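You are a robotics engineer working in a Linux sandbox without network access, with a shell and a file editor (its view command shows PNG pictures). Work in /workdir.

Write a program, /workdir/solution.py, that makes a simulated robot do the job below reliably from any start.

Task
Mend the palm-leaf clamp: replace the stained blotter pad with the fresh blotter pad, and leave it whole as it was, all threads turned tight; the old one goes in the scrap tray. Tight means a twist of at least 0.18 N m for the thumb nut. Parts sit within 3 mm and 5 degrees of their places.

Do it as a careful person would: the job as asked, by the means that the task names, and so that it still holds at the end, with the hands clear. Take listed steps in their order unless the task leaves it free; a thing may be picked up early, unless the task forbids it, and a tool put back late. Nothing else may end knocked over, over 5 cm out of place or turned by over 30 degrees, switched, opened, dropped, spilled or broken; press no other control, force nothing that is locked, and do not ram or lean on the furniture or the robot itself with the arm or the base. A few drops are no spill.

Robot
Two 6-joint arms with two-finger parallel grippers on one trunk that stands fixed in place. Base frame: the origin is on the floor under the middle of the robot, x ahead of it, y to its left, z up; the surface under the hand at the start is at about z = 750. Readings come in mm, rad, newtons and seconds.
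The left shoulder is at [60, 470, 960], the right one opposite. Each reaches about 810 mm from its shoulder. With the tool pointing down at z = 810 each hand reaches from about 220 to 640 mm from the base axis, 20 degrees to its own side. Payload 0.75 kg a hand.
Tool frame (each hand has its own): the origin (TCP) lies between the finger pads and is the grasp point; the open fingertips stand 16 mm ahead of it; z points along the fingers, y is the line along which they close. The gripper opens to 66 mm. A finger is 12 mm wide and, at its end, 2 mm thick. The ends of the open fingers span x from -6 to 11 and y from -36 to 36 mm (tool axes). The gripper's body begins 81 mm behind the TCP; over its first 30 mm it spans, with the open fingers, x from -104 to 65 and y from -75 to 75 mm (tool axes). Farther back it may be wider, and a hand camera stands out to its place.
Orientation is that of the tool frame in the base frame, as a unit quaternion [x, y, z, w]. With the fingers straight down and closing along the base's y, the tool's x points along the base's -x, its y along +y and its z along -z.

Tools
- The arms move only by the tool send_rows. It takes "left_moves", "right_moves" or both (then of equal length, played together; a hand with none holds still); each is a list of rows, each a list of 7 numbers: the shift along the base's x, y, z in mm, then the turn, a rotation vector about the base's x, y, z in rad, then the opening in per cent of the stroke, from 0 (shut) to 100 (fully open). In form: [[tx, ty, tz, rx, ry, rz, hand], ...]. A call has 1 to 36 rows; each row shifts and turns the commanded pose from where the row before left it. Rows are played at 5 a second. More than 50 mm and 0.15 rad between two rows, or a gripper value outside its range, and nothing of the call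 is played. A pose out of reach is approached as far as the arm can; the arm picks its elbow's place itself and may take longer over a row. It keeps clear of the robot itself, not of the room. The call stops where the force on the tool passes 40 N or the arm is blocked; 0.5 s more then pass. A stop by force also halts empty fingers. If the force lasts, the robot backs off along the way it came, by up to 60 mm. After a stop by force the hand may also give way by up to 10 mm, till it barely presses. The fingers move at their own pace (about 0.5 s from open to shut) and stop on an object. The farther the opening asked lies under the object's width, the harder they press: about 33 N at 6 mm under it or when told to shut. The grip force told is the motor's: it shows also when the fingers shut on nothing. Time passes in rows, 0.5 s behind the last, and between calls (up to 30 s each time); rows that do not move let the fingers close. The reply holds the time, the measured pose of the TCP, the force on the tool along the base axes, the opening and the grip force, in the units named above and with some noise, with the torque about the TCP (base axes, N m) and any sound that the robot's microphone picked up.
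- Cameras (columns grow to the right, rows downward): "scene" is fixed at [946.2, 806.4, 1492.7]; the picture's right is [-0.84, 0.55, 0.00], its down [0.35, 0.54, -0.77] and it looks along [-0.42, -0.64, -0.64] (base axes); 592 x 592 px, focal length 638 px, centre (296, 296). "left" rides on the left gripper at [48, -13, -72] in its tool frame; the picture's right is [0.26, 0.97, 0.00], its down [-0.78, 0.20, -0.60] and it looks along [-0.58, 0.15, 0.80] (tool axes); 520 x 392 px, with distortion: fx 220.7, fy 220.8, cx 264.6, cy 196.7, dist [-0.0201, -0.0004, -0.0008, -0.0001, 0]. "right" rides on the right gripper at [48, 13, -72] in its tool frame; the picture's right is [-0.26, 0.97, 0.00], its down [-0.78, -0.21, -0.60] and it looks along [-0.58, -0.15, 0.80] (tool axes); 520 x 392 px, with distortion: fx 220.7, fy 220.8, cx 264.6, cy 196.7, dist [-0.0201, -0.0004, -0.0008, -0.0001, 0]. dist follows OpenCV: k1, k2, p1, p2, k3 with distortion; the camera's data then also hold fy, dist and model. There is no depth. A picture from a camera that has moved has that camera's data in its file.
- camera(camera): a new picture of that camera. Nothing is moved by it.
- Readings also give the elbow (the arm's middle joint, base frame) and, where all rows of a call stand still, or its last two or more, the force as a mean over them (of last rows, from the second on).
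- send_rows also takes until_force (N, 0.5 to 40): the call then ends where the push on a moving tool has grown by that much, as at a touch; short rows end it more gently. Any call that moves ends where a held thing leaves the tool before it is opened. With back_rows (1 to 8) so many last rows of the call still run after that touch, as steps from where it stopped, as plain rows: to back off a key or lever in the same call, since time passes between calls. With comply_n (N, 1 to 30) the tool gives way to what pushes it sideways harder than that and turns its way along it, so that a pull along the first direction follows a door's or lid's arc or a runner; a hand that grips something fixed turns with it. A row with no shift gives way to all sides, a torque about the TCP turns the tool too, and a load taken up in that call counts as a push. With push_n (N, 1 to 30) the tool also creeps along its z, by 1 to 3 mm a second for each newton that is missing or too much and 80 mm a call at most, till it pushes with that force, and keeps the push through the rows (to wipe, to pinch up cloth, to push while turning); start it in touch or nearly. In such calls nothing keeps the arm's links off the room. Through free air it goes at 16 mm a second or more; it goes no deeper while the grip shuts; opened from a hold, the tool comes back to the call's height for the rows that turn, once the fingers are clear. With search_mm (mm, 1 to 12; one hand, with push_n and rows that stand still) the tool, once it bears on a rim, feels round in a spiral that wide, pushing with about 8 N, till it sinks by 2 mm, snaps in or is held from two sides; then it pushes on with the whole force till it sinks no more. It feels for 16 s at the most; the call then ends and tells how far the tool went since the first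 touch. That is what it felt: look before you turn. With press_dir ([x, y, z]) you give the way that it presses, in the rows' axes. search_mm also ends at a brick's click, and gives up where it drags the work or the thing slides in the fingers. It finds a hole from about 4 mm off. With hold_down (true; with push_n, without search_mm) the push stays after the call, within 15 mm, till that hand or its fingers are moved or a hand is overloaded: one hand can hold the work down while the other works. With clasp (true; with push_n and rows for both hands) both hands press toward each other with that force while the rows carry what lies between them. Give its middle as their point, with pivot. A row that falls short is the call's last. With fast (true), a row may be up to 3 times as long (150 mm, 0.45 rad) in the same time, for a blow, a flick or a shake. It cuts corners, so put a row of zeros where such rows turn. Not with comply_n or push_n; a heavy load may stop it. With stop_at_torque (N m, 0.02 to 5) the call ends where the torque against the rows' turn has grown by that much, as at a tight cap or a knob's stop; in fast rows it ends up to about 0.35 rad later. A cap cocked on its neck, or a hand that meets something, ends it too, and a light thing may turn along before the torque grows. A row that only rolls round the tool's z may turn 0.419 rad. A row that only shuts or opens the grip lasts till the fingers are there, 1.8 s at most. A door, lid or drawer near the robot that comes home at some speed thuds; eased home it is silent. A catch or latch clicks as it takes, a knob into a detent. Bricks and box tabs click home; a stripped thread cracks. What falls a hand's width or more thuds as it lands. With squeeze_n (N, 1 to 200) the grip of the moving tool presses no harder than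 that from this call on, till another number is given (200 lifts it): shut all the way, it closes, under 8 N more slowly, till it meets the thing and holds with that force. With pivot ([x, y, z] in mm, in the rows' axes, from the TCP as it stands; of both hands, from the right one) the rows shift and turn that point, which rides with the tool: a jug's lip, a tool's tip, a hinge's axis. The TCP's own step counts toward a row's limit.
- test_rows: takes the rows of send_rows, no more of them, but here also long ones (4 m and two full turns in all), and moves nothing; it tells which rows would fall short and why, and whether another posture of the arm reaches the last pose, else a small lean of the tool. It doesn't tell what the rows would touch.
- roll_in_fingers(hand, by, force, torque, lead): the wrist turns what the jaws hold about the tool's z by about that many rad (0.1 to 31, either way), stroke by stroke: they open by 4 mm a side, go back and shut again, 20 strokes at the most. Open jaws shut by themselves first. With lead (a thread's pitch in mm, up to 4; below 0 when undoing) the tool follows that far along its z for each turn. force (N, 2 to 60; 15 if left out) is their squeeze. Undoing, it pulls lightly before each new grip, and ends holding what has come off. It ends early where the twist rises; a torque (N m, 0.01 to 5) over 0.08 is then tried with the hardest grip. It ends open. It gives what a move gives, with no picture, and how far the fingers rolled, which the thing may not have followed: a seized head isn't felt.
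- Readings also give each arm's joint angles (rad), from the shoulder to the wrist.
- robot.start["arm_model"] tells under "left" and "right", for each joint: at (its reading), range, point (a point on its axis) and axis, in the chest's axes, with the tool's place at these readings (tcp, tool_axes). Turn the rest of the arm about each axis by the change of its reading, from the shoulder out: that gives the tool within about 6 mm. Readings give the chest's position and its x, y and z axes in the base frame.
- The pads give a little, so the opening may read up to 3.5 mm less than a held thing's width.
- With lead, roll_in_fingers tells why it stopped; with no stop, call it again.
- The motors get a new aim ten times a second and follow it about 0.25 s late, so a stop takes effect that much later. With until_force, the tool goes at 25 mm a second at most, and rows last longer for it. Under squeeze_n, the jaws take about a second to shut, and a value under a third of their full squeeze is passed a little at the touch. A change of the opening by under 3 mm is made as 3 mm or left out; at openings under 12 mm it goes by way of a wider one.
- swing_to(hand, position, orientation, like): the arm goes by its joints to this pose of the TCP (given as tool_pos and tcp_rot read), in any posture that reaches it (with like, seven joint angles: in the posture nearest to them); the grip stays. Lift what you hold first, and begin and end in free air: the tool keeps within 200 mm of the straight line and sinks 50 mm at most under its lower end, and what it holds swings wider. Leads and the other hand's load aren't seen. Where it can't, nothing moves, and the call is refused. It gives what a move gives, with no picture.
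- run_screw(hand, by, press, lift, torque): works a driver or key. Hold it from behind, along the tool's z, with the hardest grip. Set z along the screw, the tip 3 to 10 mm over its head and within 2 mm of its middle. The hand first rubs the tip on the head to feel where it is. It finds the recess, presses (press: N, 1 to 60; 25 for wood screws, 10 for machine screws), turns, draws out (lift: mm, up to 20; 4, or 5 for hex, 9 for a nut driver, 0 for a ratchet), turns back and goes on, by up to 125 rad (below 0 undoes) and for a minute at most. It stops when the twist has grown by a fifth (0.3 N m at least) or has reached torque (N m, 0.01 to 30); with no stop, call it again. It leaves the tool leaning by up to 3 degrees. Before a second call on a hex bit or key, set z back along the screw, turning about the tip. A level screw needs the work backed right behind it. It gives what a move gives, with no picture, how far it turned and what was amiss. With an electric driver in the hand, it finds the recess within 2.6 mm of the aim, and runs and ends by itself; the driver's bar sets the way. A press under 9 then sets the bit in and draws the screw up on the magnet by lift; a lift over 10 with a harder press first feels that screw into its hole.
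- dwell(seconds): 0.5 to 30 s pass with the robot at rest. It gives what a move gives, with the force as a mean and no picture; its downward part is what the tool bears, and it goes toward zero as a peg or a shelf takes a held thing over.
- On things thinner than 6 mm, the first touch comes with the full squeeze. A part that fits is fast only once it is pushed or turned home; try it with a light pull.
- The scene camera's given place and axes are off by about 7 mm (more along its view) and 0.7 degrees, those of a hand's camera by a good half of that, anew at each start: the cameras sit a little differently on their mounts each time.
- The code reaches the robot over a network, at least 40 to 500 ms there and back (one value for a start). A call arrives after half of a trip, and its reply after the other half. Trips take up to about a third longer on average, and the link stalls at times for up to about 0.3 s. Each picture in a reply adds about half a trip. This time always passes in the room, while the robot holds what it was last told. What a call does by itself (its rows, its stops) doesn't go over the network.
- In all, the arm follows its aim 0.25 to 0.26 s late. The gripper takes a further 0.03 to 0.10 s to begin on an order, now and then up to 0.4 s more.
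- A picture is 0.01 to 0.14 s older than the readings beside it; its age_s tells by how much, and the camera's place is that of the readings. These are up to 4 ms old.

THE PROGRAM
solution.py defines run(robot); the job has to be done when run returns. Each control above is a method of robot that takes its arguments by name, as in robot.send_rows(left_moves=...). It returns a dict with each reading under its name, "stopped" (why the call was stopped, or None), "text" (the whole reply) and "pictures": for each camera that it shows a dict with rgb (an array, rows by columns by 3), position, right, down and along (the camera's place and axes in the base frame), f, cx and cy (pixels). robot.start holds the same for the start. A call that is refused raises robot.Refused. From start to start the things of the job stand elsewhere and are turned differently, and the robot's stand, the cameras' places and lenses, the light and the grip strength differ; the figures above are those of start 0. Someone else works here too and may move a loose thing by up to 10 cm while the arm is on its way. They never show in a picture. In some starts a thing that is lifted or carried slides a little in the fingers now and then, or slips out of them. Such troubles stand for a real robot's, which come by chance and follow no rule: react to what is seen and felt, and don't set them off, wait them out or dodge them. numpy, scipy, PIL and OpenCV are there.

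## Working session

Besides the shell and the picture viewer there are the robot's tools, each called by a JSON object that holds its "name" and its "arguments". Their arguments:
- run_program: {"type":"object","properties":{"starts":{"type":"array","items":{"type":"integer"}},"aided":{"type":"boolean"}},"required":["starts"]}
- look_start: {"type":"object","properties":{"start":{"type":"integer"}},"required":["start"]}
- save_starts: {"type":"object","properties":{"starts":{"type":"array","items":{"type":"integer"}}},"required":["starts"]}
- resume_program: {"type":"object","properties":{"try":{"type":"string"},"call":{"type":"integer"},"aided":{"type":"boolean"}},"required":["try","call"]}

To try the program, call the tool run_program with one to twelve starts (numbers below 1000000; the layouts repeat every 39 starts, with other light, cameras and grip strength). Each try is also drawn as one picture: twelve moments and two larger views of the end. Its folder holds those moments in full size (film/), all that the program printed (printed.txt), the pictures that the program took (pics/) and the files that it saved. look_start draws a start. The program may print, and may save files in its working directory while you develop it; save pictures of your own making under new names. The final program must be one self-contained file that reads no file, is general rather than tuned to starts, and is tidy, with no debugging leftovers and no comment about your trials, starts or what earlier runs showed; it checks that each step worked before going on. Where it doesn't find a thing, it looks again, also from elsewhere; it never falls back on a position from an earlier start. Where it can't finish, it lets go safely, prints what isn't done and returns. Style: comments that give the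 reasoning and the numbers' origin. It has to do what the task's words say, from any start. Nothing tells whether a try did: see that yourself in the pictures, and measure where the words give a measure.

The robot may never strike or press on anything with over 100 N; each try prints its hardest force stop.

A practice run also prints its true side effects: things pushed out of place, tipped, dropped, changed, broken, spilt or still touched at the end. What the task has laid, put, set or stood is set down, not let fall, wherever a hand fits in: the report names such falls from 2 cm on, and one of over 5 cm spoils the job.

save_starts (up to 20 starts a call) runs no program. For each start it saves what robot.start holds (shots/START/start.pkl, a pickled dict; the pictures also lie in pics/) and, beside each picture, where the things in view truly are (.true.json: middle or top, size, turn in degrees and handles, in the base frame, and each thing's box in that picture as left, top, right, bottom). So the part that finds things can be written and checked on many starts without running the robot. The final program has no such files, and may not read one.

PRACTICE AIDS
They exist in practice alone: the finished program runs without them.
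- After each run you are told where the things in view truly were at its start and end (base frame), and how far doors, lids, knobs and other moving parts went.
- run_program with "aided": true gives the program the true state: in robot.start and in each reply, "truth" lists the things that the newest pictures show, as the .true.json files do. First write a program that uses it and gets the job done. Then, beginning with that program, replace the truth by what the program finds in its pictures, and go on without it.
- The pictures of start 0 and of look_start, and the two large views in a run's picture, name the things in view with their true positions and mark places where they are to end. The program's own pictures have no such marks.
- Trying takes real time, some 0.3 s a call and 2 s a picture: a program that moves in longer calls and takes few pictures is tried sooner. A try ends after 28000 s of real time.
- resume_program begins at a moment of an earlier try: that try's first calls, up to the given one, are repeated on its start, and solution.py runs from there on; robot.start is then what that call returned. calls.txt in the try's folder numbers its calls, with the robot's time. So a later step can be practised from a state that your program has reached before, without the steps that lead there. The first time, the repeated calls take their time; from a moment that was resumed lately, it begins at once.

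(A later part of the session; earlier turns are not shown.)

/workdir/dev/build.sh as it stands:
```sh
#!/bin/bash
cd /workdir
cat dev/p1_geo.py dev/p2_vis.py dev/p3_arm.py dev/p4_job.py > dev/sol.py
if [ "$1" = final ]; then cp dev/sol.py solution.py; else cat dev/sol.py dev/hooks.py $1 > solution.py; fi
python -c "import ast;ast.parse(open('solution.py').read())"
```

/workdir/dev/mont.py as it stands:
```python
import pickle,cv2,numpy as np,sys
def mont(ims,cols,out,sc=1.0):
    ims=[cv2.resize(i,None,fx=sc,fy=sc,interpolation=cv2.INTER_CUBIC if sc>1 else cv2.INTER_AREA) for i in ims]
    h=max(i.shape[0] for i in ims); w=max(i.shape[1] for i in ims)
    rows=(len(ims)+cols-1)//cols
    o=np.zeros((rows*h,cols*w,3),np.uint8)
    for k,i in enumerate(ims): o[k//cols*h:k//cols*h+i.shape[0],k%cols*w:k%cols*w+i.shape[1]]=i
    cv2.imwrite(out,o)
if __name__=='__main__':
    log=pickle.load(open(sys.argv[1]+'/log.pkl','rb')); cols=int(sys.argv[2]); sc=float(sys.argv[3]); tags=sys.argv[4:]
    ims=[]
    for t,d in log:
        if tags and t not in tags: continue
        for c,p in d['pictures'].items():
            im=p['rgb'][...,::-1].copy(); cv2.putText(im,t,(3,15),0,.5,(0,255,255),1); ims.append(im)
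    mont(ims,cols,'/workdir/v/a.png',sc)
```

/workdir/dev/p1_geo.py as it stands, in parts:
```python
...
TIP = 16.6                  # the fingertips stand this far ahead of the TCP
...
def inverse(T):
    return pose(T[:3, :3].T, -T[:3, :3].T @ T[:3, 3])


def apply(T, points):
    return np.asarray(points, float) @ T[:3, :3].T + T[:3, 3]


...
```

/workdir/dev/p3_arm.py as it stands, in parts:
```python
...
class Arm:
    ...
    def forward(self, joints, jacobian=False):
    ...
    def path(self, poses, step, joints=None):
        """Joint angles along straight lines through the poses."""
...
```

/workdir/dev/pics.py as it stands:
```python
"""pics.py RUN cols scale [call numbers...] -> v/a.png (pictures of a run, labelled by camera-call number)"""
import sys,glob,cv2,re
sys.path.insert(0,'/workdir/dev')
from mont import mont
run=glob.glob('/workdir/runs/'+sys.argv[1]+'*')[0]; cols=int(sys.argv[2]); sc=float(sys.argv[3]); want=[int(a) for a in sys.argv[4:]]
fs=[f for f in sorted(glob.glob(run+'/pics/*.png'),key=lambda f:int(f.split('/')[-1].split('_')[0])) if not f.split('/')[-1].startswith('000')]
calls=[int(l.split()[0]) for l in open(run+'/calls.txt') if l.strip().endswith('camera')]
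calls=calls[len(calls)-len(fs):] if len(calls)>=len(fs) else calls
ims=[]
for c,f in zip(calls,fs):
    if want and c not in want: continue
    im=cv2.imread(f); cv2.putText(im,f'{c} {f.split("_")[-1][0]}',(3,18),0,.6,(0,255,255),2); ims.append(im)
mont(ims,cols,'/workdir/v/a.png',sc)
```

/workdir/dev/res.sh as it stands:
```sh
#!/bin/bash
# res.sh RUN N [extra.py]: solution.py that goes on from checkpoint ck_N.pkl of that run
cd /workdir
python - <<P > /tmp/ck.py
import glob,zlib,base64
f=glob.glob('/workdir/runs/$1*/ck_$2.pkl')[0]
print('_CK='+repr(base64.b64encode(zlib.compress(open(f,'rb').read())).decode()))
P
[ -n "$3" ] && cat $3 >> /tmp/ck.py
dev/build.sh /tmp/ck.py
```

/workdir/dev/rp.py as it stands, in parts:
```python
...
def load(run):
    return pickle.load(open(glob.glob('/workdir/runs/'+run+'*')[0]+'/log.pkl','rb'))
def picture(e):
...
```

```bash
cd /workdir; sed -n 14,135p runs/022_start1/printed.txt | cut -c1-150 | sed 's/ err .*//'
```

```text
#25 t=40.1 search ['fresh pad']
  #27 see r fresh pad  [(134, 1.0)] OK [ 579.5 -294.6  750. ] 85.3 true [580.0, -292.0, 755.0] 85.0 0
=== #27 t=41.9 STEP take the left nut off
#27 t=41.9 unscrew ['left', 'left nut']
  #30 see l left nut  [(60, 1.0)] OK [460.6 177.9 837.3] -0.0 true [460.0, 180.0, 845.0] -90.0 0
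     down 0 [-1.6 -3.1 -0.3] [-0.1  0.1 -0.1] F [1.1, -0.7, 3.0] r 506
     down 0 [-2.4 -1.3  0.8] [ 0.3  0.2 -0.1] F [0.2, -0.9, 2.5] r 506
     down 0 [ 1.2 -0.2  0.5] [0.1 0.  0. ] F [1.1, -0.3, 3.6] r 506
     down 0 [-0.5 -0.4  0.2] [-0.1 -0.1  0.3] F [0.8, -0.5, 3.0] r 506
  #35 see l left nut  [(52, 0.87)] OK [460.9 177.8 837.3] -0.0 true [460.0, 180.0, 845.0] -90.0 0
     down 6 [-0.1  1.  -1.7] [-0.1  0.1 -0.1] F [0.3, 0.2, 3.0] r 507
     sweep [-2.5 -0.  -1.8] [ 0.1  0.5 -0.5] F [-1.5, 1.0, -0.7] Mz -0.05 gap 27.1
     sweep [-0.2  0.2 -1.7] [-0.1  0.1 -0.1] F [1.0, -1.4, -1.8] Mz -0.02 gap 50.2
     sweep [-2.3  0.1 -1.1] [ 0.1  0.4 -0.4] F [1.9, -2.4, 0.9] Mz -0.09 gap 27.1
     sweep [-0.3 -0.1 -1.3] [-0.1  0.   0.1] F [0.4, -1.1, -1.0] Mz -0.02 gap 50.2
     sweep [-2.2 -0.  -0.9] [-0.1  0.4 -0.7] F [1.6, -1.2, 0.2] Mz 0.03 gap 27.1
     sweep [-1.1  0.5 -0.1] [ 0.2  0.4 -0.1] F [-3.5, 3.1, -2.2] Mz -0.05 gap 50.2
  #50 see l left nut  [(51, 0.85)] OK [461.  177.9 838.7] -0.0 true [460.0, 180.0, 846.0] 89.0 0
     sweep [-1.7  0.   0.2] [ 0.1  0.1 -0.5] F [-3.7, 2.5, 0.0] Mz -0.03 gap 27.1
     sweep [ 0.4 -1.   1.8] [-0.2 -0.2  0. ] F [0.7, -1.3, 0.9] Mz -0.03 gap 50.2
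     sweep [-4.8 -0.3  1.7] [ 0.4  0.6 -1. ] F [-3.8, 1.1, 4.3] Mz -0.03 gap 25.1
     sweep [0.1 1.3 2.2] [-0.1  0.  -0.1] F [-3.2, 2.5, 0.5] Mz -0.03 gap 49.2
     sweep [-2.6  0.1  2.4] [ 0.1  0.2 -0.4] F [-2.9, 1.5, 6.2] Mz 0.01 gap 25.1
     sweep [ 0.8 -1.5  3.1] [-0.3 -0.5 -0.1] F [-1.2, 0.0, 0.7] Mz 0.02 gap 50.2
  #63 see l left nut  [(54, 0.9)] OK [460.8 178.  840.3] -0.0 true [460.0, 180.0, 848.0] -112.0 0
     sweep [-3.5 -0.1  3. ] [ 0.3  0.3 -0.6] F [-7.9, 4.9, 3.0] Mz -0.04 gap 25.1
     sweep [0.8 0.  1.4] [-0.3 -0.1  0. ] F [-0.3, 0.3, 1.8] Mz -0.03 gap 49.2
     sweep [-2.9  0.1  1.6] [ 0.4  0.5 -0.8] F [-4.5, 2.4, 8.2] Mz -0.08 gap 25.1
     sweep [ 0.2 -0.1  1.1] [-0.2 -0.1  0.3] F [-1.2, 0.2, 1.5] Mz 0.0 gap 49.2
     sweep [-2.2 -0.1  1.6] [ 0.3  0.2 -0.6] F [-6.9, 4.1, 5.6] Mz -0.03 gap 25.1
     sweep [-0.3  0.1  1.3] [ 0.2 -0.1  0.2] F [-4.8, 3.1, 0.8] Mz 0.02 gap 49.2
  #76 see l left nut  [(53, 0.88)] OK [460.9 178.  841.8] -0.0 true [460.0, 180.0, 849.0] 65.0 0
     sweep [-1.8  0.1  1.1] [ 0.1  0.2 -0.8] F [-3.1, 2.1, 6.1] Mz -0.02 gap 25.1
     sweep [0.8 0.3 0.4] [-0.2 -0.   0.2] F [-0.5, 0.8, 1.2] Mz 0.0 gap 49.2
     sweep [-2.7 -0.3  0.3] [ 0.4  0.3 -0.4] F [-6.6, 3.2, 5.4] Mz -0.04 gap 25.1
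     sweep [ 0.4 -0.4  0.9] [-0.1 -0.  -0.1] F [-7.1, 5.2, 0.7] Mz 0.02 gap 49.2
     sweep [-1.7 -0.2  0.5] [ 0.2  0.1 -0.6] F [1.0, -2.4, 9.9] Mz -0.04 gap 25.1
     pull False [-0.3  0.4  0.4] grip 27.9
     sweep [-0.8  0.8 -0.1] [ 0.1  0.1 -0.1] F [-6.3, 4.2, -0.1] Mz -0.01 gap 49.2
  #92 see l left nut  [(50, 0.83)] OK [461.1 178.4 842.5] -0.0 true [460.0, 181.0, 850.0] -116.0 0
     sweep [-1.6 -0.6  0.2] [ 0.2  0.1 -0.4] F [-10.0, 6.7, 0.6] Mz 0.01 gap 25.1
     sweep [-0.6  0.4 -1.2] [-0.1  0.1  0. ] F [-1.3, 1.1, 0.0] Mz -0.01 gap 49.2
     sweep [-1.7 -0.6 -0.8] [ 0.2  0.1 -0.4] F [-4.6, 2.2, 1.3] Mz 0.0 gap 25.1
     pull False [-0.   0.   1.4] grip 27.5
     sweep [-0.4 -0.7  0.6] [ 0.3 -0.   0. ] F [-4.8, 4.6, 0.5] Mz 0.0 gap 50.2
     sweep [-1.8 -0.6  0.4] [ 0.2  0.2 -0.9] F [-3.0, 2.2, 8.0] Mz -0.1 gap 25.1
     sweep [ 1.1 -0.4  0.2] [-0.2 -0.1  0. ] F [-0.7, 0.0, 0.5] Mz 0.0 gap 49.2
  #108 see l left nut  [(53, 0.88)] OK [461.4 178.1 842.6] -0.0 true [460.0, 180.0, 850.0] 66.0 0
     sweep [-3.2 -0.3 -0.1] [ 0.4  0.3 -0.6] F [-8.3, 4.5, 3.5] Mz -0.03 gap 25.1
     pull False [ 0.8 -0.   0.4] grip 27.8
     sweep [-0.6  0.9  0.3] [ 0.2 -0.  -0.2] F [-2.5, 1.3, 0.5] Mz 0.04 gap 50.2
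     sweep [-1.7 -0.3  0. ] [-0.1  0.1 -0.3] F [1.6, -1.2, 7.3] Mz 0.01 gap 25.1
     sweep [-0.3 -0.7  0. ] [-0.2  0.1  0. ] F [-5.8, 4.1, 0.5] Mz 0.02 gap 49.2
     sweep [-2.3 -0.4 -0.1] [ 0.3  0.3 -0.6] F [-2.6, 0.7, 6.7] Mz -0.04 gap 25.1
     pull True [ 0.3 -0.2  3.9] grip 27.9
  #124 hold left nut [(28, 0.7)] gap 25.1 moved [-1.4  0.  -0.5] [0.1 0.1 0. ] at [460.7 178.1 859.8] tilt [ 0.6 -0.7] true [462.0, 180.0, 861.0] -115
#124 t=216.8 set_down ['left']
  #126 hold left nut [(33, 0.82)] gap 25.1 moved [-0.   0.1  0.1] [-0.  0. -0.] at [360.3 170.1 783.5] tilt [ 0.4 -0.2] true [360.0, 172.0, 783.0] 155
     down 0 [-1.   0.3 -1.7] [-0.2  0.  -0.2] F [1.9, -0.1, 2.5] r 424
     down 0 [ 0.2  1.  -0.1] [-0.2  0.  -0. ] F [0.8, -0.2, 1.3] r 424
     down 13 [-0.2 -1.1  0.9] [ 0.  -0.1 -0. ] F [1.1, 0.9, 6.0] r 424
  #134 see l left nut  [(60, 1.0)] OK [359.6 170.2 750. ] -89.4 true [359.0, 172.0, 758.0] 156.0 0
=== #134 t=235.2 STEP take the right nut off
#134 t=235.2 unscrew ['left', 'right nut']
  #136 see l right nut  [(60, 1.0)] OK [458.4  50.  837. ] -0.0 true [460.0, 50.0, 845.0] -90.0 0
     down 0 [-1.7 -1.8 -2.1] [0.3 0.2 0.1] F [0.2, -1.3, 3.4] r 580
     down 0 [-0.9 -0.7 -0.4] [0.3 0.2 0.3] F [0.9, 1.2, 3.0] r 580
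     down 0 [-1.2  0.3 -2.8] [0.1 0.2 0.1] F [2.0, -2.8, 2.2] r 580
     down 0 [-0.1  0.5 -0.3] [-0.1  0.1  0. ] F [2.2, -2.1, 2.4] r 580
  #141 see l right nut  [(58, 0.97)] OK [459.1  49.6 837. ] -0.0 true [460.0, 50.0, 845.0] -90.0 0
     down 6 [-0.4 -0.3  0.1] [ 0.1 -0.1  0. ] F [2.0, -1.7, 2.2] r 580
     sweep [-1.9 -0.7 -0.8] [ 0.5 -0.1 -0.7] F [-11.5, 12.2, -0.3] Mz -0.02 gap 27.1
     sweep [ 0.2 -0.7  2.4] [ 0.2  0.1 -0.2] F [-11.9, 11.7, -0.6] Mz -0.02 gap 50.2
     sweep [ 0.1 -0.9  1.7] [ 0.2 -0.2 -0.3] F [-4.0, 3.9, -0.2] Mz -0.03 gap 27.1
     sweep [ 1.1 -1.2  2.5] [-0.2 -0.   0.1] F [-4.4, 4.4, 0.2] Mz 0.02 gap 50.2
     sweep [ 0.4 -0.7  2.6] [ 0.1 -0.2 -0.2] F [1.7, -1.3, 3.0] Mz -0.01 gap 27.1
     sweep [ 1.  -0.5  2.5] [-0.  -0.2  0. ] F [-11.2, 11.3, -0.6] Mz -0.02 gap 49.8
  #156 see l right nut  [(56, 0.93)] OK [459.1  49.8 837.9] -0.0 true [460.0, 50.0, 845.0] -176.0 0
     sweep [ 0.7 -1.   1.6] [-0.2 -0.1 -0.5] F [6.7, -7.0, 5.7] Mz -0.03 gap 26.7
     sweep [ 1.5 -1.5  2.2] [-0.2 -0.2  0. ] F [-2.4, 1.5, 1.5] Mz -0.02 gap 49.5
     sweep [ 0.3 -1.   2.1] [-0.  -0.4 -0.6] F [-3.9, 3.8, 1.4] Mz -0.02 gap 26.1
     sweep [ 1.5 -1.2  3. ] [-0.3 -0.2  0. ] F [-11.3, 10.5, -0.9] Mz 0.01 gap 50.2
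     sweep [ 0.8 -1.   1.3] [-0.  -0.3 -0.3] F [-10.5, 12.4, 0.2] Mz -0.01 gap 25.1
     sweep [ 0.3 -1.7  3.1] [-0.3 -0.3 -0.3] F [-6.8, 5.8, 0.4] Mz -0.01 gap 49.2
  #169 see l right nut  [(52, 0.87)] OK [459.2  49.4 838.4] -0.0 true [460.0, 50.0, 846.0] 109.0 0
     sweep [ 0.4 -0.4  3.3] [-0.2 -0.4 -0.4] F [-12.3, 13.8, 1.6] Mz -0.06 gap 25.1
     sweep [ 1.3 -0.7 -1.6] [-0.2 -0.   0.2] F [5.3, -4.5, 0.9] Mz 0.0 gap 50.2
     sweep [-0.8 -0.7 -1.4] [ 0.3  0.1 -0.3] F [-11.7, 13.3, -0.8] Mz -0.03 gap 25.1
     sweep [0.5 0.6 1.4] [ 0.1 -0.1  0.2] F [-11.8, 10.9, 0.8] Mz 0.0 gap 49.2
     sweep [-1.2 -0.8  0.9] [ 0.4  0.  -0.6] F [-12.3, 13.7, 1.3] Mz -0.03 gap 25.1
     sweep [-0.1  0.2  1.1] [ 0.  -0.  -0.1] F [-11.7, 9.3, -0.2] Mz 0.04 gap 50.2
  #182 see l right nut  [(55, 0.92)] OK [459.2  49.6 839.3] -0.0 true [460.0, 50.0, 847.0] 20.0 0
     sweep [-1.3 -0.7  0. ] [ 0.2  0.  -0.5] F [-12.3, 13.1, -0.3] Mz -0.04 gap 25.1
     sweep [0.4 0.3 2.1] [-0.3 -0.  -0.1] F [-4.0, 3.6, 1.4] Mz 0.0 gap 49.2
     sweep [-1.1 -0.9  1.3] [ 0.5 -0.3 -0.4] F [-13.0, 14.0, 1.3] Mz -0.05 gap 25.1
     sweep [ 0.6 -0.4 -0.1] [-0.1 -0.3 -0.1] F [-3.7, 3.9, 1.5] Mz -0.02 gap 50.2
     sweep [-0.8 -0.8 -0.2] [ 0.6  0.2 -0.3] F [-13.7, 14.8, 0.8] Mz -0.04 gap 25.1
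     sweep [ 0.2 -0.9  0.5] [0.2 0.1 0.1] F [-11.6, 11.2, -0.5] Mz 0.01 gap 49.2
  #195 see l right nut  [(54, 0.9)] OK [459.   49.6 840.1] -0.0 true [460.0, 50.0, 848.0] -70.0 0
     sweep [-0.4 -0.7 -0.5] [ 0.1 -0.3 -0.7] F [-8.7, 10.1, -4.2] Mz -0.03 gap 25.1
     sweep [ 0.2 -0.3 -0.8] [ 0.  -0.  -0.1] F [4.3, -4.2, 0.7] Mz -0.01 gap 50.2
     sweep [-1.2 -0.7 -2. ] [ 0.4 -0.1 -0.5] F [-4.7, 5.0, 0.0] Mz 0.0 gap 25.1
     sweep [ 0.1 -0.3  2.6] [-0.2 -0.1 -0.1] F [-11.2, 10.8, -0.6] Mz -0.01 gap 49.2
     sweep [-0.8 -0.7  2.9] [ 0.  -0.4 -0.3] F [-9.4, 9.3, 1.4] Mz -0.04 gap 25.1
     sweep [0.8 0.6 0.4] [ 0.1 -0.1  0.2] F [-11.0, 10.2, -1.1] Mz -0.03 gap 50.2
  #208 see l right nut  [(52, 0.87)] OK [459.2  49.7 840.8] -0.0 true [460.0, 50.0, 849.0] -160.0 0
     sweep [-1.7 -1.   0.1] [ 0.5 -0.1 -0.6] F [-10.9, 11.6, -0.3] Mz -0.03 gap 25.1
     sweep [-0.7 -0.5  1.4] [-0.2 -0.2  0.1] F [-11.4, 10.7, -2.2] Mz 0.01 gap 49.2
     sweep [-1.2 -1.   1.3] [ 0.6  0.1 -0.3] F [-13.7, 14.9, 2.8] Mz 0.01 gap 25.1
     sweep [ 0.3 -0.4  0.4] [-0.1 -0.  -0.1] F [-10.2, 11.2, 0.1] Mz 0.04 gap 50.2
     sweep [-1.1 -0.7  0.5] [ 0.1 -0.3 -0.8] F [-10.1, 9.9, 0.1] Mz -0.05 gap 25.1
     sweep [ 0.2  0.5 -0.5] [ 0.3 -0.  -0.2] F [-10.8, 10.7, -0.3] Mz -0.02 gap 49.2
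  #221 see l right nut  [(55, 0.92)] OK [459.3  49.8 841.7] -0.0 true [460.0, 50.0, 849.0] 109.0 0
     sweep [-1.9 -0.9 -0.5] [ 0.4  0.2 -0.3] F [-12.7, 12.2, -0.1] Mz -0.07 gap 25.1
     sweep [-0.2  1.2  1.2] [0.1 0.1 0.3] F [-10.6, 10.9, 0.0] Mz 0.0 gap 50.2
     sweep [-2.2 -0.8  1. ] [ 0.3  0.2 -0.8] F [-12.5, 12.7, 2.1] Mz -0.03 gap 25.1
     sweep [0.8 0.7 0.3] [ 0.  -0.2  0. ] F [-11.4, 10.6, -1.1] Mz 0.0 gap 49.2
     sweep [-1.8 -1.2  0.5] [ 0.1  0.2 -0.5] F [-11.7, 12.4, 0.9] Mz -0.03 gap 25.1
     sweep [-0.6 -0.3  0. ] [-0.1  0.1  0. ] F [-11.4, 10.3, -0.2] Mz 0.03 gap 50.2
  #234 see l right nut  [(54, 0.9)] OK [459.6  49.5 842.3] -0.0 true [461.0, 50.0, 850.0] 20.0 0
     sweep [-1.6 -1.  -0.4] [ 0.6  0.1 -0.4] F [-11.1, 12.3, -0.2] Mz -0.02 gap 25.1
     sweep [-0.  -0.1 -1. ] [0.1 0.1 0.1] F [-10.8, 10.5, 0.1] Mz 0.03 gap 49.2
```

```bash
cd /workdir; sed -n '135,$p' runs/022_start1/printed.txt | grep -n "STEP\|Trying\|STOP" | cut -c1-200;  awk '/screw the left nut/{f=1} f' runs/022_start1/printed.txt | head -75 | cut -c1-150 | sed 's/ err .*//'
```

```text
12:=== #256 t=495.5 STEP take the board off
26:=== #276 t=528.8 STEP take the top pad off
40:=== #296 t=562.5 STEP take the pale bundle off
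55:=== #317 t=599.8 STEP put the stained pad into the scrap tray
88:=== #365 t=684.8 STEP put the fresh pad on
132:=== #423 t=791.3 STEP put the pale bundle on
157:=== #454 t=841.6 STEP put the top pad on
181:=== #485 t=888.0 STEP put the board on
202:=== #512 t=927.2 STEP screw the left nut tight
272:=== #608 t=1089.0 STEP screw the right nut tight
286:   STOP stopped in row 8 (left hand): the force on the tool passed its limit at 42 N (the readings are from after the stop); the commanded pose is now the measured one
287:Trying again: the left arm was stopped: stopped in row 8 (left hand): the force on the tool passed its limit at 42 N (the readings are from after the stop); the commanded pose is now the measured 
308:    print(f"=== #{_S['n']} t={_S.get('t')} STEP",self.steps[0][0]); _pk.dump((self,_S['n']),open(f"ck_{_S['n']}.pkl",'wb')); _att(self,step,*things)
=== #512 t=927.2 STEP screw the left nut tight
#512 t=927.2 start_thread ['left', 'left nut']
#512 t=927.2 sight_posts ['left']
  #514 see l clamp  [(296, 0.81)] OK [458.2 112.8 750. ] 89.5 true [460.0, 115.0, 797.0] -90.0 0
     posts [-0.3  1.3  0. ] [456.9 112.5] 89.54
  #516 see l clamp  [(302, 0.79)] OK [458.3 113.  750. ] 89.6 true [460.0, 115.0, 797.0] -90.0 0
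     posts [-0.4  1.2  0. ] [457.1 112.6] 89.55
#516 t=934.3 take_nut ['left', 'left nut']
  #518 see l left nut  [(60, 1.0)] OK [358.3 170.8 749.7] -89.4 true [359.0, 172.0, 758.0] 156.0 0
     down 0 [ 0.2 -0.5 -0.4] [-0.2 -0.2 -0.1] F [0.5, -1.2, 2.6] r 422
  #520 see l left nut  [(52, 0.87)] OK [358.4 170.5 749.6] -89.4 true [359.0, 172.0, 758.0] 156.0 0
     down 6 [ 0.5 -1.6 -0.6] [-0.3  0.1 -0.1] F [1.2, -0.2, 3.7] r 423
  #525 hold left nut [(31, 0.82)] gap 25.1 moved [ 1.1  0.1 -0.4] [-0.1  0.2  0. ] at [359.9 168.3 782. ] tilt [ 0.7 -0.6] true [361.0, 170.0, 783.0] 
  #527 hold left nut [(29, 0.76)] gap 25.1 moved [-0.  -0.  -0.1] [-0.1  0.1  0. ] at [455.8 178.3 867.4] tilt [ 0.5 -0.2] true [458.0, 180.0, 868.0] 
     down 0 [-0.9  1.  -1.1] [0.2 0.3 0.1] F [-2.2, 1.8, 2.2] r 507
     down 0 [ 0.4 -0.8  0.3] [-0.1 -0.5  0.2] F [-0.6, -0.7, 2.8] r 507
     down 0 [ 0.9 -0.3  0.5] [ 0.3  0.2 -0.2] F [-2.2, 1.5, 1.8] r 507
     down 0 [1.2 0.7 0.9] [-0.2  0.  -0.1] F [1.2, -0.1, 2.9] r 507
     down 0 [ 0.1 -1.3  0.4] [-0.3  0.   0.2] F [0.6, -0.9, 2.7] r 507
     down 0 [-0.8  1.  -0. ] [ 0.2 -0.4  0.2] F [0.6, -0.7, 2.7] r 507
     down 7 [0.8 0.4 1.1] [-0.2  0.2  0.1] F [-2.4, 1.1, 6.2] r 507
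     sweep [ 1.8 -0.   0.9] [ 0.1  0.4 -0.1] F [9.1, -6.7, -0.1] Mz 0.0 gap 25.1
     pull False [-3.3  0.6  0.5] grip 27.3
     sweep [ 1.2 -0.6 -2.4] [-0.1  0.3 -0.5] F [4.0, -2.8, -0.6] Mz 0.04 gap 49.2
  #541 see l left nut  [(49, 0.82)] OK [455.3 178.7 841.2] 0.0 true [457.0, 181.0, 849.0] 67.0 0
#542 t=984.7 tighten ['left', 'left nut']
     sweep [ 0.7 -3.6 -1.6] [-0.2  0.3  0. ] F [3.7, -3.0, -1.7] Mz 0.05 gap 25.4
     sweep [-2.5 -1.  -2.4] [0.6 1.  0.2] F [-3.9, 0.9, 0.4] Mz 0.07 gap 25.4
     sweep [-2.4 -0.5 -2.1] [ 0.7  1.1 -0.1] F [-0.6, 0.0, 0.4] Mz 0.03 gap 25.4
     sweep [-0.  -0.3 -3.3] [ 0.2  0.4 -0.3] F [8.7, -7.1, -2.0] Mz -0.02 gap 49.2
     sweep [ 0.2  0.4 -3.3] [0.1 0.5 0.2] F [9.8, -5.8, -0.9] Mz 0.02 gap 25.1
     sweep [ 0.1 -0.1 -2.8] [0.2 0.3 0.5] F [6.2, -5.3, -1.6] Mz 0.0 gap 25.1
     sweep [-0.1 -0.2 -2.6] [0.2 0.3 0.4] F [4.7, -5.0, -3.4] Mz 0.03 gap 25.1
     sweep [-0.3  0.3 -3. ] [ 0.2  0.3 -0.2] F [8.4, -6.1, -1.9] Mz 0.03 gap 50.2
     sweep [-0.   0.7 -2.9] [0.  0.4 0.4] F [2.9, -2.6, -3.7] Mz -0.01 gap 25.1
     sweep [-0.   0.  -2.3] [0.2 0.1 0.5] F [2.1, -2.2, -4.5] Mz 0.06 gap 25.1
     sweep [-0.1 -0.2 -2.1] [0.2 0.1 0.4] F [0.1, -1.0, -5.5] Mz 0.02 gap 25.1
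     sweep [-1.4  0.5 -2.2] [ 0.3  0.5 -0.2] F [9.8, -7.4, -3.0] Mz 0.02 gap 49.2
  #560 see l left nut  [(47, 0.78)] OK [455.4 178.6 840. ] 0.0 true [457.0, 181.0, 848.0] -111.0 0
     sweep [-1.   2.  -1.5] [0.1 0.5 0.7] F [-2.7, 1.8, -8.2] Mz 0.0 gap 25.1
     sweep [-3.   0.9 -1.9] [0.5 0.8 0.5] F [-2.5, 1.4, -7.7] Mz 0.04 gap 25.1
     sweep [-2.9  0.6 -1.6] [0.4 0.7 0.6] F [-2.4, 1.5, -2.3] Mz 0.09 gap 25.1
     sweep [ 0.8 -0.6  0.2] [-0.1  0.  -0.1] F [9.6, -7.1, -2.0] Mz 0.06 gap 50.2
     sweep [-2.4 -4.3  0.1] [-0.2  0.   0.5] F [1.7, -2.6, -2.0] Mz 0.03 gap 25.1
     sweep [-6.8 -3.8  0.3] [0.2 1.1 0.1] F [-2.0, -1.1, -0.1] Mz 0.09 gap 25.1
     sweep [-6.1  0.2  1.2] [0.8 1.2 0.5] F [-2.4, -0.2, 2.1] Mz 0.08 gap 25.1
     sweep [0.5 0.1 1.9] [-0.  -0.1  0.3] F [5.6, -3.6, -2.0] Mz 0.04 gap 49.2
     sweep [-2.4 -4.1  1.6] [-0.4 -0.1  0.3] F [4.0, -4.7, -0.3] Mz 0.04 gap 25.1
     sweep [-6.7 -3.6  1.9] [0. 1. 0.] F [-5.5, 2.5, 0.8] Mz 0.11 gap 25.1
     sweep [-5.5  0.4  2.5] [0.4 1.  0.5] F [-7.2, 4.2, 3.7] Mz 0.06 gap 25.1
     sweep [0.2 0.4 2.6] [-0.1 -0.3 -0.4] F [-0.1, -0.1, -1.9] Mz -0.04 gap 50.2
  #579 see l left nut  [(46, 0.77)] OK [450.7 179.4 838.2] 0.0 true [452.0, 181.0, 846.0] 68.0 0
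     sweep [ 2.8 -4.   3.4] [-1.  -0.5  0.7] F [12.7, -9.7, 0.7] Mz 0.05 gap 25.1
     sweep [-1.8 -4.6  2.4] [-0.6  0.2  0.6] F [-0.1, -1.8, 1.1] Mz 0.09 gap 25.1
     sweep [-4.  -1.3  2.5] [0.4 0.8 0.7] F [-2.7, 1.7, -0.1] Mz 0.08 gap 25.1
     sweep [-4.2 -0.8  2.6] [0.4 0.8 0.7] F [-5.5, 1.7, -0.1] Mz 0.12 gap 25.1
     sweep [ 0.  -0.8  1.4] [-0.1 -0.2  0. ] F [1.9, -1.1, -1.4] Mz -0.01 gap 49.2
     sweep [ 0.1 -0.2  1.4] [-0.2 -0.1  0.5] F [-1.1, -0.1, 0.3] Mz 0.04 gap 25.1
     sweep [-0.2 -0.4  1.1] [-0.3  0.1  0.5] F [-2.1, 0.7, -1.3] Mz 0.02 gap 25.1
     sweep [-0.1 -0.5  1.2] [-0.1  0.2  0.8] F [-4.0, 3.8, -1.5] Mz 0.04 gap 25.1
     sweep [-0.1 -0.5  1.3] [-0.   0.2  0.5] F [-4.8, 3.5, -3.5] Mz 0.08 gap 25.1
     sweep [-0.3  0.1 -1.5] [-0.1  0.1 -0.1] F [9.0, -6.3, -1.9] Mz -0.02 gap 50.2
     sweep [-0.4  0.6 -1.5] [-0.1  0.2  0.5] F [0.2, -0.9, -3.7] Mz 0.03 gap 25.1
     sweep [-1.6  1.1 -1.4] [0.1 0.5 0.8] F [-1.9, 0.9, -4.1] Mz 0.06 gap 25.1
     sweep [-1.5  0.6 -1.3] [0.4 0.5 0.8] F [-4.8, 3.2, -5.4] Mz 0.09 gap 25.1
     sweep [-1.4  0.3 -1.4] [0.4 0.5 0.5] F [-3.9, 3.2, -5.6] Mz 0.03 gap 25.1
     sweep [ 0.3  0.4 -1.1] [0.2 0.2 0.2] F [9.6, -6.2, -3.0] Mz 0.05 gap 49.2
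  #601 see l left nut  [(47, 0.78)] OK [448.2 179.9 837.1] -0.0 true [450.0, 182.0, 845.0] -111.0 0
     sweep [ 1.3 -1.7 -1. ] [-0.4 -0.2  1. ] F [8.8, -8.0, -1.7] Mz 0.12 gap 25.1
     sweep [-0.3 -1.9 -1.3] [-0.3  0.2  2.2] F [6.4, -5.6, -0.3] Mz 0.3 gap 25.1
=== #608 t=1089.0 STEP screw the right nut tight
#608 t=1089.0 start_thread ['left', 'right nut']
#608 t=1089.0 sight_posts ['left']
  #610 see l clamp  [(369, 0.82)] OK [449.8 115.1 750. ] 93.0 true [453.0, 117.0, 797.0] -87.0 0
     posts [ 0.1 -0.4  0. ] [450.2 115.2] 93.01
```

```bash
cd /workdir; awk '/take the board off/{f=1} f' runs/022_start16/printed.txt | head -120 | cut -c1-170 | sed 's/ err .*//'
```

```text
=== #175 t=307.6 STEP take the board off
#175 t=307.6 take_plate ['left', 'board']
  #178 see l clamp  [(131, 0.89)] OK [414.2  12.6 750. ] 89.9 true [410.0, 15.0, 797.0] -90.0 0
     down 0 [ 0.5  2.1 -6.3] [0.4 0.4 0. ] F [0.8, -2.0, 3.0] r 571
     down 0 [ 0.3  1.6 -3.2] [0.4 0.2 0. ] F [1.0, -0.7, 2.9] r 571
     down 0 [-0.3  0.7 -1.7] [0.2 0.2 0.4] F [-3.8, 4.9, 1.6] r 571
     down 0 [-0.3 -0.3  0.5] [-0.2 -0.2 -0.2] F [1.4, -1.6, 3.6] r 571
  #183 see l clamp  [(128, 0.9)] OK [414.4  13.  750. ] 89.9 true [410.0, 15.0, 797.0] -90.0 0
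     down 17 [-0.5 -1.2 -0.3] [-0.   0.3  0.2] F [3.0, -1.7, 3.1] r 571
  #188 hold board [(115, 0.99)] gap 53.4 moved [-0.1  0.   0.5] [ 0.2 -0.1  0.1] at [411.6  15.1 860.3] tilt [ 0.7 -0.8] true [407.0, 17.0, 860.0] -90.0 1
#188 t=334.7 set_down ['left']
  #190 hold board [(116, 1.0)] gap 53.4 moved [-0.  -0.1 -0. ] [0.3 0.  0. ] at [253.7 225.8 786.8] tilt [0.2 0.2] true [247.0, 230.0, 786.0] -90.0 0
     down 0 [ 1.8 -1.5  0.7] [-0.3 -0.4  0.7] F [1.1, -0.8, 1.6] r 291
     down 0 [-0.7 -2.2 -0.2] [-0.1  0.2 -0.1] F [-0.3, 0.1, 1.5] r 291
     down 0 [1.6 0.3 0.5] [-0.1 -0.4  0.2] F [1.7, -1.5, 2.9] r 291
     down 0 [-0.5  1.3 -0.1] [-0.1  0.4  0.2] F [0.3, 0.8, 2.7] r 291
     down 13 [-0.7  0.1  1.3] [ 0.2 -0.3  0. ] F [0.9, 0.5, 8.8] r 291
  #200 see l board  [(128, 1.0)] OK [248.6 231.6 750. ] 90.0 true [242.0, 235.0, 758.0] -90.0 0
=== #200 t=356.1 STEP take the top pad off
#200 t=356.1 take_plate ['left', 'top pad']
  #202 see l clamp  [(172, 0.96)] OK [412.8  13.6 750. ] 90.0 true [410.0, 15.0, 797.0] -90.0 0
     down 0 [-4.2  1.8 -5.6] [1.2 0.4 0. ] F [2.1, -1.8, 3.8] r 567
     down 0 [-2.   1.2 -3.2] [0.5 0.5 0. ] F [-0.8, 0.7, 2.7] r 567
     down 0 [ 0.9 -0.9  1.4] [-0.2 -0.  -0.1] F [1.4, -3.0, 2.9] r 567
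     down 0 [0.1 0.5 1.2] [0.1 0.1 0.2] F [-0.2, 0.9, 2.6] r 567
  #207 see l clamp  [(159, 0.95)] OK [413.3  13.2 750. ] 90.1 true [410.0, 15.0, 797.0] -90.0 0
     down 11 [-1.3  0.9  0.8] [-0.2 -0.   0.2] F [0.8, -1.7, 3.0] r 567
  #212 hold top pad [(116, 1.0)] gap 49.5 moved [ 0.8  0.1 -2.5] [-0.1 -5.2  0.1] at [412.4  12.9 851.8] tilt [-0.1 -5.3] true [408.0, 15.0, 852.0] -90.0 5
#212 t=377.5 set_down ['left']
  #214 hold top pad [(116, 1.0)] gap 49.5 moved [ 0.1 -0.  -0.2] [ 0.1 -0.5  0. ] at [256.1 227.4 803.4] tilt [-0.4  0.1] true [249.0, 232.0, 803.0] -90.0 1
     down 0 [ 5.  -6.3  2. ] [-0.8 -1.1 -0.5] F [1.5, 0.7, 10.2] r 271
     down 0 [ 1.2 -2.   1.5] [-0.4 -0.2 -0.4] F [1.2, 1.4, 14.6] r 271
     down 0 [ 0.4 -0.9  1.3] [ 0.  -0.3  0.1] F [-2.2, 4.1, 23.4] r 271
     down 13 [ 1.3 -2.1  3.2] [-0.7  0.   0.1] F [-5.0, 5.9, 32.1] r 271
  #223 see l top pad  [(72, 0.53), (71, 0.53)] FAIL [250.  229.3 766. ] 90.1 true [243.0, 236.0, 784.0] -90.0 0
  #224 see l top pad  [(71, 0.53), (48, 0.38), (45, 0.27), (72, 0.53)] FAIL [250.  229.3 766. ] 90.1 true [243.0, 236.0, 784.0] -90.0 0
Trying again: the top pad isn't where it was.
#224 t=397.8 recover []
END 402.8
Traceback (most recent call last):
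  File "solution.py", line 1471, in run
    try: _run(_Rob(robot))
         ~~~~^^^^^^^^^^^^^
  File "solution.py", line 1460, in _run
    if _CK is None: return orig(robot)
                           ~~~~^^^^^^^
  File "solution.py", line 1372, in run
    Job(robot).work()
    ~~~~~~~~~~~~~~~^^
  File "solution.py", line 1365, in work
    self.attempt(*self.steps[0][1:])
    ~~~~~~~~~~~~^^^^^^^^^^^^^^^^^^^^
  File "solution.py", line 1449, in attempt
    print(f"=== #{_S['n']} t={_S.get('t')} STEP",self.steps[0][0]); _pk.dump((self,_S['n']),open(f"ck_{_S['n']}.pkl",'wb')); _att(self,step,*things)
                                                                                                                             ~~~~^^^^^^^^^^^^^^^^^^^
  File "solution.py", line 1356, in attempt
    self.recover()
    ~~~~~~~~~~~~^^
  File "solution.py", line 1441, in g
    print(f"#{_S['n']} t={_S.get('t')} {name}",[getattr(x,'name','') for x in a if hasattr(x,'name')]); r=f(self,*a,**k)
                                                                                                          ~^^^^^^^^^^^^^
  File "solution.py", line 1345, in recover
    self.note("recover", arm)
    ~~~~~~~~~^^^^^^^^^^^^^^^^
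  File "solution.py", line 1436, in _note
    arm.robot.camera(camera=arm.name); print('   NOTE',text,arm.tool()[:3,3].round(1),[(t['name'],t['centre'],t['yaw'],t['tilt']) for t in _S['truth'] or []])
                                                                                                  ~^^^^^^^^^^
KeyError: 'centre'
```

```bash
cd /workdir; dev/build.sh; cat > /tmp/a.py <<'E'
import sys; sys.path.insert(0,'/workdir/dev')
from rp import *
for run in ['022_start1/','022_start11','022_start16','022_start22']:
    log=pickle.load(open('/workdir/runs/'+run+'/log.pkl','rb'))
    print(run); last=None; out=[]
    for e in log:
        arm,thing=pickle.loads(e['state'])
        if e['kind']=='hold' and isinstance(thing,Plate) and last!=(arm.name,thing.name):
            p=apply(inverse(arm.hold),(0,0,TIP)); out.append(f"{e['n']}:{p[2]:.1f}")
        last=(arm.name,thing.name) if e['kind']=='hold' else None
    print(' '.join(out))
    prev=None
    for e in log:
        arm,thing=pickle.loads(e['state'])
        if e['kind']=='locate' and arm.name=='left' and not isinstance(thing,Nut) and run!='022_start22':
            T=arm.forward(e['joints']); r=np.hypot(*(T[:2,3]-arm.shoulder[:2]))
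            print('   ',e['n'],int(r),int(T[2,3]),(arm.sag*1000).round(0))
E
python /tmp/a.py | awk 'length($0)>70 || /start/ || NR%2==0' | cut -c1-200
```

```text
022_start1/
267:2.5 287:1.6 307:2.4 326:3.5 353:3.3 357:3.3 377:3.4 406:2.3 437:1.6 469:3.3 498:3.5
    8 468 960 [ 0. 20. -0. -2.  7. -2.]
    12 514 909 [  3.  13.  15.  -2. -12.  -2.]
    262 522 858 [-2. 21.  0. -3.  0.  1.]
    278 518 880 [ -5.  16.  18.   2. -12.  -1.]
    296 313 829 [-1. 15.  2. -2.  1.  9.]
    302 521 831 [ 3. 21.  4. -5. -1. 10.]
    319 523 861 [-1. 26. -7.  1.  7.  5.]
    340 540 814 [-1. 22. 11. -0. -5.  4.]
    392 519 866 [-1. 22.  2. -0.  2.  4.]
    401 545 780 [ 1. 20.  7. -2. -2.  9.]
    425 521 894 [ 1. 31. -3.  0.  8.  5.]
    429 314 857 [ 1. 15. -1.  0.  9.  5.]
    454 519 860 [ 4. 23. -1.  3. 11.  8.]
    458 521 868 [ 4. 19.  3.  3.  7.  8.]
    464 312 797 [ 4. 10.  5.  7.  7.  7.]
    487 521 899 [ 4. 18. -3.  3. 17. 12.]
    491 315 834 [ 4.  9.  4.  3. 12. 12.]
    512 522 886 [ 4. 18.  8.  3.  6. 11.]
    516 492 871 [ 6.  8. 20.  3. -6.  9.]
    612 573 864 [ 2. 22.  5.  1.  3.  3.]
022_start11
229:3.0 249:4.6 269:3.8 288:2.3 308:3.7 312:3.7 331:6.5 358:3.1 388:3.6
    8 469 957 [-3. 15. 11.  1. -2. -2.]
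    12 520 911 [-1. 19.  0.  1. -2. -2.]
    224 528 858 [-1. 22. -1. -3.  2.  1.]
    240 526 882 [-1. 18. 16. -3. -9.  3.]
    259 335 833 [ 0. 18.  3.  2. -1.  1.]
    264 529 833 [ 1. 19.  7. -5. -6.  4.]
    281 528 862 [-1. 18.  6. -5. -2.  8.]
    297 536 813 [ 0. 16. 18. -7. -8.  4.]
    345 529 865 [  6.  11.  22.  -7. -16.   4.]
    349 536 826 [  5.   9.  25.  -7. -14.   1.]
    371 527 851 [ -2.  13.  25.  -4. -14.  -3.]
    375 528 869 [ -2.  10.  26.  -4. -17.  -3.]
    379 334 858 [ -2.   6.  19.  -4. -11.  -3.]
022_start16
    6 432 1035 [ 5. 22.  6. -1.  3. -5.]
    10 507 920 [ 5. 19.  6. -1.  2. -1.]
    178 557 903 [ 3.  1. 23. -2. -9.  2.]
    200 279 814 [ -3.  13.  17.   4. -11.  -0.]
    207 554 843 [ -1.   8.  32.   1. -12.   6.]
    224 277 829 [-4.  1. 19. -5. -6.  6.]
022_start22
```

```bash
cd /workdir; awk '/STEP put the fresh pad on/{f=1} /screw the left/{f=0} f' runs/022_start1/printed.txt | awk '/put_on_posts/{g=1} /STEP/{g=0} g' | cut -c1-190 | sed 's/ err .*//'
```

```text
#406 t=761.7 put_on_posts ['left', 'fresh pad']
  #408 hold fresh pad [(117, 1.0)] gap 48.8 moved [-0.  0.  0.] [-0. -0.  0.] at [459.9 114.8 866.1] tilt [-0.1  0.1] true [461.0, 116.0, 864.0] 90.0 0
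     down 0 [-1.1  0.4  0.9] [ 0.1  0.3 -0.3] F [-0.9, 0.9, 1.2] r 533
     down 0 [0.3 0.4 2.1] [-0.1 -0.1 -0. ] F [1.1, -1.6, 3.5] r 533
     down 0 [ 0.4 -0.6  0.7] [ 0.1 -0.2 -0. ] F [1.3, 0.1, 2.5] r 533
     down 0 [ 0.1 -0.5  0.3] [-0.   0.2  0.2] F [1.9, -1.7, 0.9] r 533
     down 0 [ 0.8 -0.5 -1. ] [0.1 0.  0.2] F [0.9, -0.8, 2.5] r 533
     down 0 [-1.1  1.7 -1. ] [-0.   0.2 -0.3] F [-1.0, 0.7, 2.7] r 533
     down 10 [-0.  -1.   1.2] [ 0.1 -0.1 -0.3] F [0.4, -0.1, 2.3] r 533
  #416 hold fresh pad [(117, 1.0)] gap 48.8 moved [ 0. -0. -0.] [ 0. -0. -0.] at [459.4 113.2 843.1] tilt [-0.  -0.1] true [461.0, 115.0, 843.0] 90.0 0
  #418 hold fresh pad [(107, 0.91)] gap 48.8 moved [-0.1  0.  -0. ] [-0.  -0.1 -0. ] at [459.4 112.8 793.4] tilt [-0.2 -0. ] true [461.0, 114.0, 793.0] 90.0 0
  #423 see l clamp  [(160, 0.93)] OK [459.1 114.3 750. ] 89.5 true [460.0, 115.0, 797.0] -90.0 0
#437 t=811.9 put_on_posts ['left', 'pale bundle']
  #439 hold pale bundle [(117, 0.97)] gap 49.2 moved [ 0.  0. -0.] [ 0.1 -0.   0. ] at [458.9 117.  864.7] tilt [ 0.3 -0.3] true [460.0, 119.0, 865.0] -90.0 0
     down 0 [ 1.4 -0.3 -1.3] [-0.1  0.  -0. ] F [-0.2, -0.3, 2.4] r 532
     down 0 [ 0.8 -0.2 -0.4] [ 0.5 -0.1 -0.2] F [1.3, -1.7, 2.0] r 532
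     down 0 [-0.4 -0.4 -0.3] [ 0.1 -0.   0.1] F [0.6, -0.4, 1.9] r 532
     down 0 [-0.4  0.5  0.5] [-0.4  0.2  0.1] F [1.6, -0.4, 1.6] r 532
     down 0 [-0.7 -1.2  0.1] [-0.1  0.   0.2] F [0.5, 0.4, 2.3] r 532
     down 0 [ 0.5 -0.5 -1. ] [0.3 0.1 0. ] F [2.1, -0.5, 2.2] r 532
     down 10 [-0.9  0.9  0. ] [-0.1 -0.3 -0. ] F [0.5, -0.7, 2.0] r 532
  #447 hold pale bundle [(117, 0.96)] gap 49.2 moved [-0. -0. -0.] [-0.1 -0.  -0. ] at [458.7 115.  843.5] tilt [-0.4  0.1] true [460.0, 117.0, 844.0] -90.0 0
  #449 hold pale bundle [(112, 0.95)] gap 49.2 moved [-1.2 -0.  -0.2] [-0.2 -0.4  0. ] at [458.9 112.9 804.3] tilt [-0.4 -0.3] true [460.0, 116.0, 805.0] -90.0 0
  #454 see l clamp  [(170, 0.95)] OK [459.2 115.  750. ] 89.4 true [460.0, 115.0, 797.0] -90.0 0
#469 t=863.7 put_on_posts ['left', 'top pad']
  #471 hold top pad [(114, 1.0)] gap 48.8 moved [0. 0. 0.] [-0. -0.  0.] at [458.5 116.4 862.7] tilt [ 0.4 -0.6] true [460.0, 118.0, 863.0] -90.0 1
     down 0 [ 0.9 -0.6  0. ] [-0.  -0.1  0.1] F [-2.7, 1.3, 1.6] r 534
     down 0 [0.6 0.2 0.5] [ 0.1 -0.1  0.1] F [-0.7, 0.9, 0.7] r 534
     down 0 [-0.3  0.3  0.1] [-0.1 -0.1 -0.1] F [0.8, -0.8, 2.0] r 534
     down 10 [ 0.7 -0.9  1. ] [-0.   0.  -0.1] F [0.8, 0.5, 3.0] r 534
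  #476 hold top pad [(116, 1.0)] gap 48.8 moved [-0.  -0.  -0.1] [-0. -0. -0.] at [460.2 113.2 842.9] tilt [ 0. -0.] true [461.0, 115.0, 843.0] -90.0 0
  #478 hold top pad [(90, 0.76)] gap 48.8 moved [-6.9  0.3 -3.2] [ 0.4 -7.2 -0.3] at [460.5 104.8 829.8] tilt [-0.3 -6.6] true [462.0, 115.0, 831.0] -90.0 7
  #480 hold top pad [(73, 0.62)] gap 48.8 moved [ 5.9 -0.2 -0.6] [ 0.3 -0.4  0.6] at [460.6 110.1 832.9] tilt [-1.3  1.1] true [461.0, 115.0, 831.0] -90.0 7
  #485 see l clamp  [(164, 0.96)] OK [459.6 115.1 750. ] 90.1 true [460.0, 115.0, 797.0] -90.0 0
#498 t=906.2 put_on_posts ['left', 'board']
  #500 hold board [(115, 0.99)] gap 53.5 moved [0.  0.1 0.2] [ 0.  -0.1  0. ] at [459.9 117.7 866.3] tilt [ 0.5 -0.5] true [462.0, 120.0, 866.0] -90.0 1
     down 0 [1.3 0.3 0.6] [ 0.1 -0.1 -0.2] F [1.1, -1.2, 1.8] r 532
     down 0 [-0.6  0.3  1.1] [ 0.  -0.2  0.3] F [1.1, -0.7, 2.4] r 532
     down 0 [-0.2  0.3 -1.1] [-0.1  0.2  0. ] F [-0.2, 2.2, 0.9] r 532
     down 10 [0.5 0.1 0.6] [-0.1  0.  -0. ] F [1.0, -0.2, 2.3] r 532
  #505 hold board [(113, 0.97)] gap 53.5 moved [-0.  -0.1 -0.2] [ 0.1  0.1 -0.1] at [459.7 114.3 845.5] tilt [0.1 0.2] true [461.0, 116.0, 846.0] -90.0 0
  #507 hold board [(111, 0.96)] gap 53.5 moved [0.2 0.  0.1] [-0.1 -0.   0. ] at [459.3 114.1 828.7] tilt [-0.1  0.1] true [461.0, 116.0, 829.0] -90.0 0
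  #512 see l clamp  [(158, 0.86)] OK [459.4 113.  750. ] 89.4 true [460.0, 115.0, 797.0] -90.0 0
```

```bash
cd /workdir; sed -i "s#glob.glob('/workdir/runs/'+run+'\*')\[0\]#sorted(glob.glob('/workdir/runs/'+run+'*'))[0]#" dev/rp.py; sed -i "s#glob.glob('/workdir/runs/'+sys.argv\[1\]+'\*')\[0\]#sorted(glob.glob('/workdir/runs/'+sys.argv[1]+'*'))[0]#" dev/pics.py; sed -i "s#glob.glob('/workdir/runs/\$1\*/ck_\$2.pkl')\[0\]#sorted(glob.glob('/workdir/runs/\$1*/ck_\$2.pkl'))[0]#" dev/res.sh; python dev/rp.py 022_start1 3 1.0 124 579 579c 478 516 612
```

```text
124 hold left nut True [(28, 0.7)] [460.6 178.2 851.8] 0.2
478 hold top pad True [(90, 0.76)] [460.6 105.4 824.9] 89.3
516 locate clamp True [(302, 0.79)] [458.3 113.  750. ] 89.6
   posts [-0.4  1.2  0. ] [457.05 112.59]
579 locate left nut True [(46, 0.77)] [450.7 179.4 838.2] 0.0
612 locate clamp True [(334, 0.79)] [449.9 115.  750. ] 92.9
   posts [-0.1 -0.4  0. ] [450.29 114.91]
```

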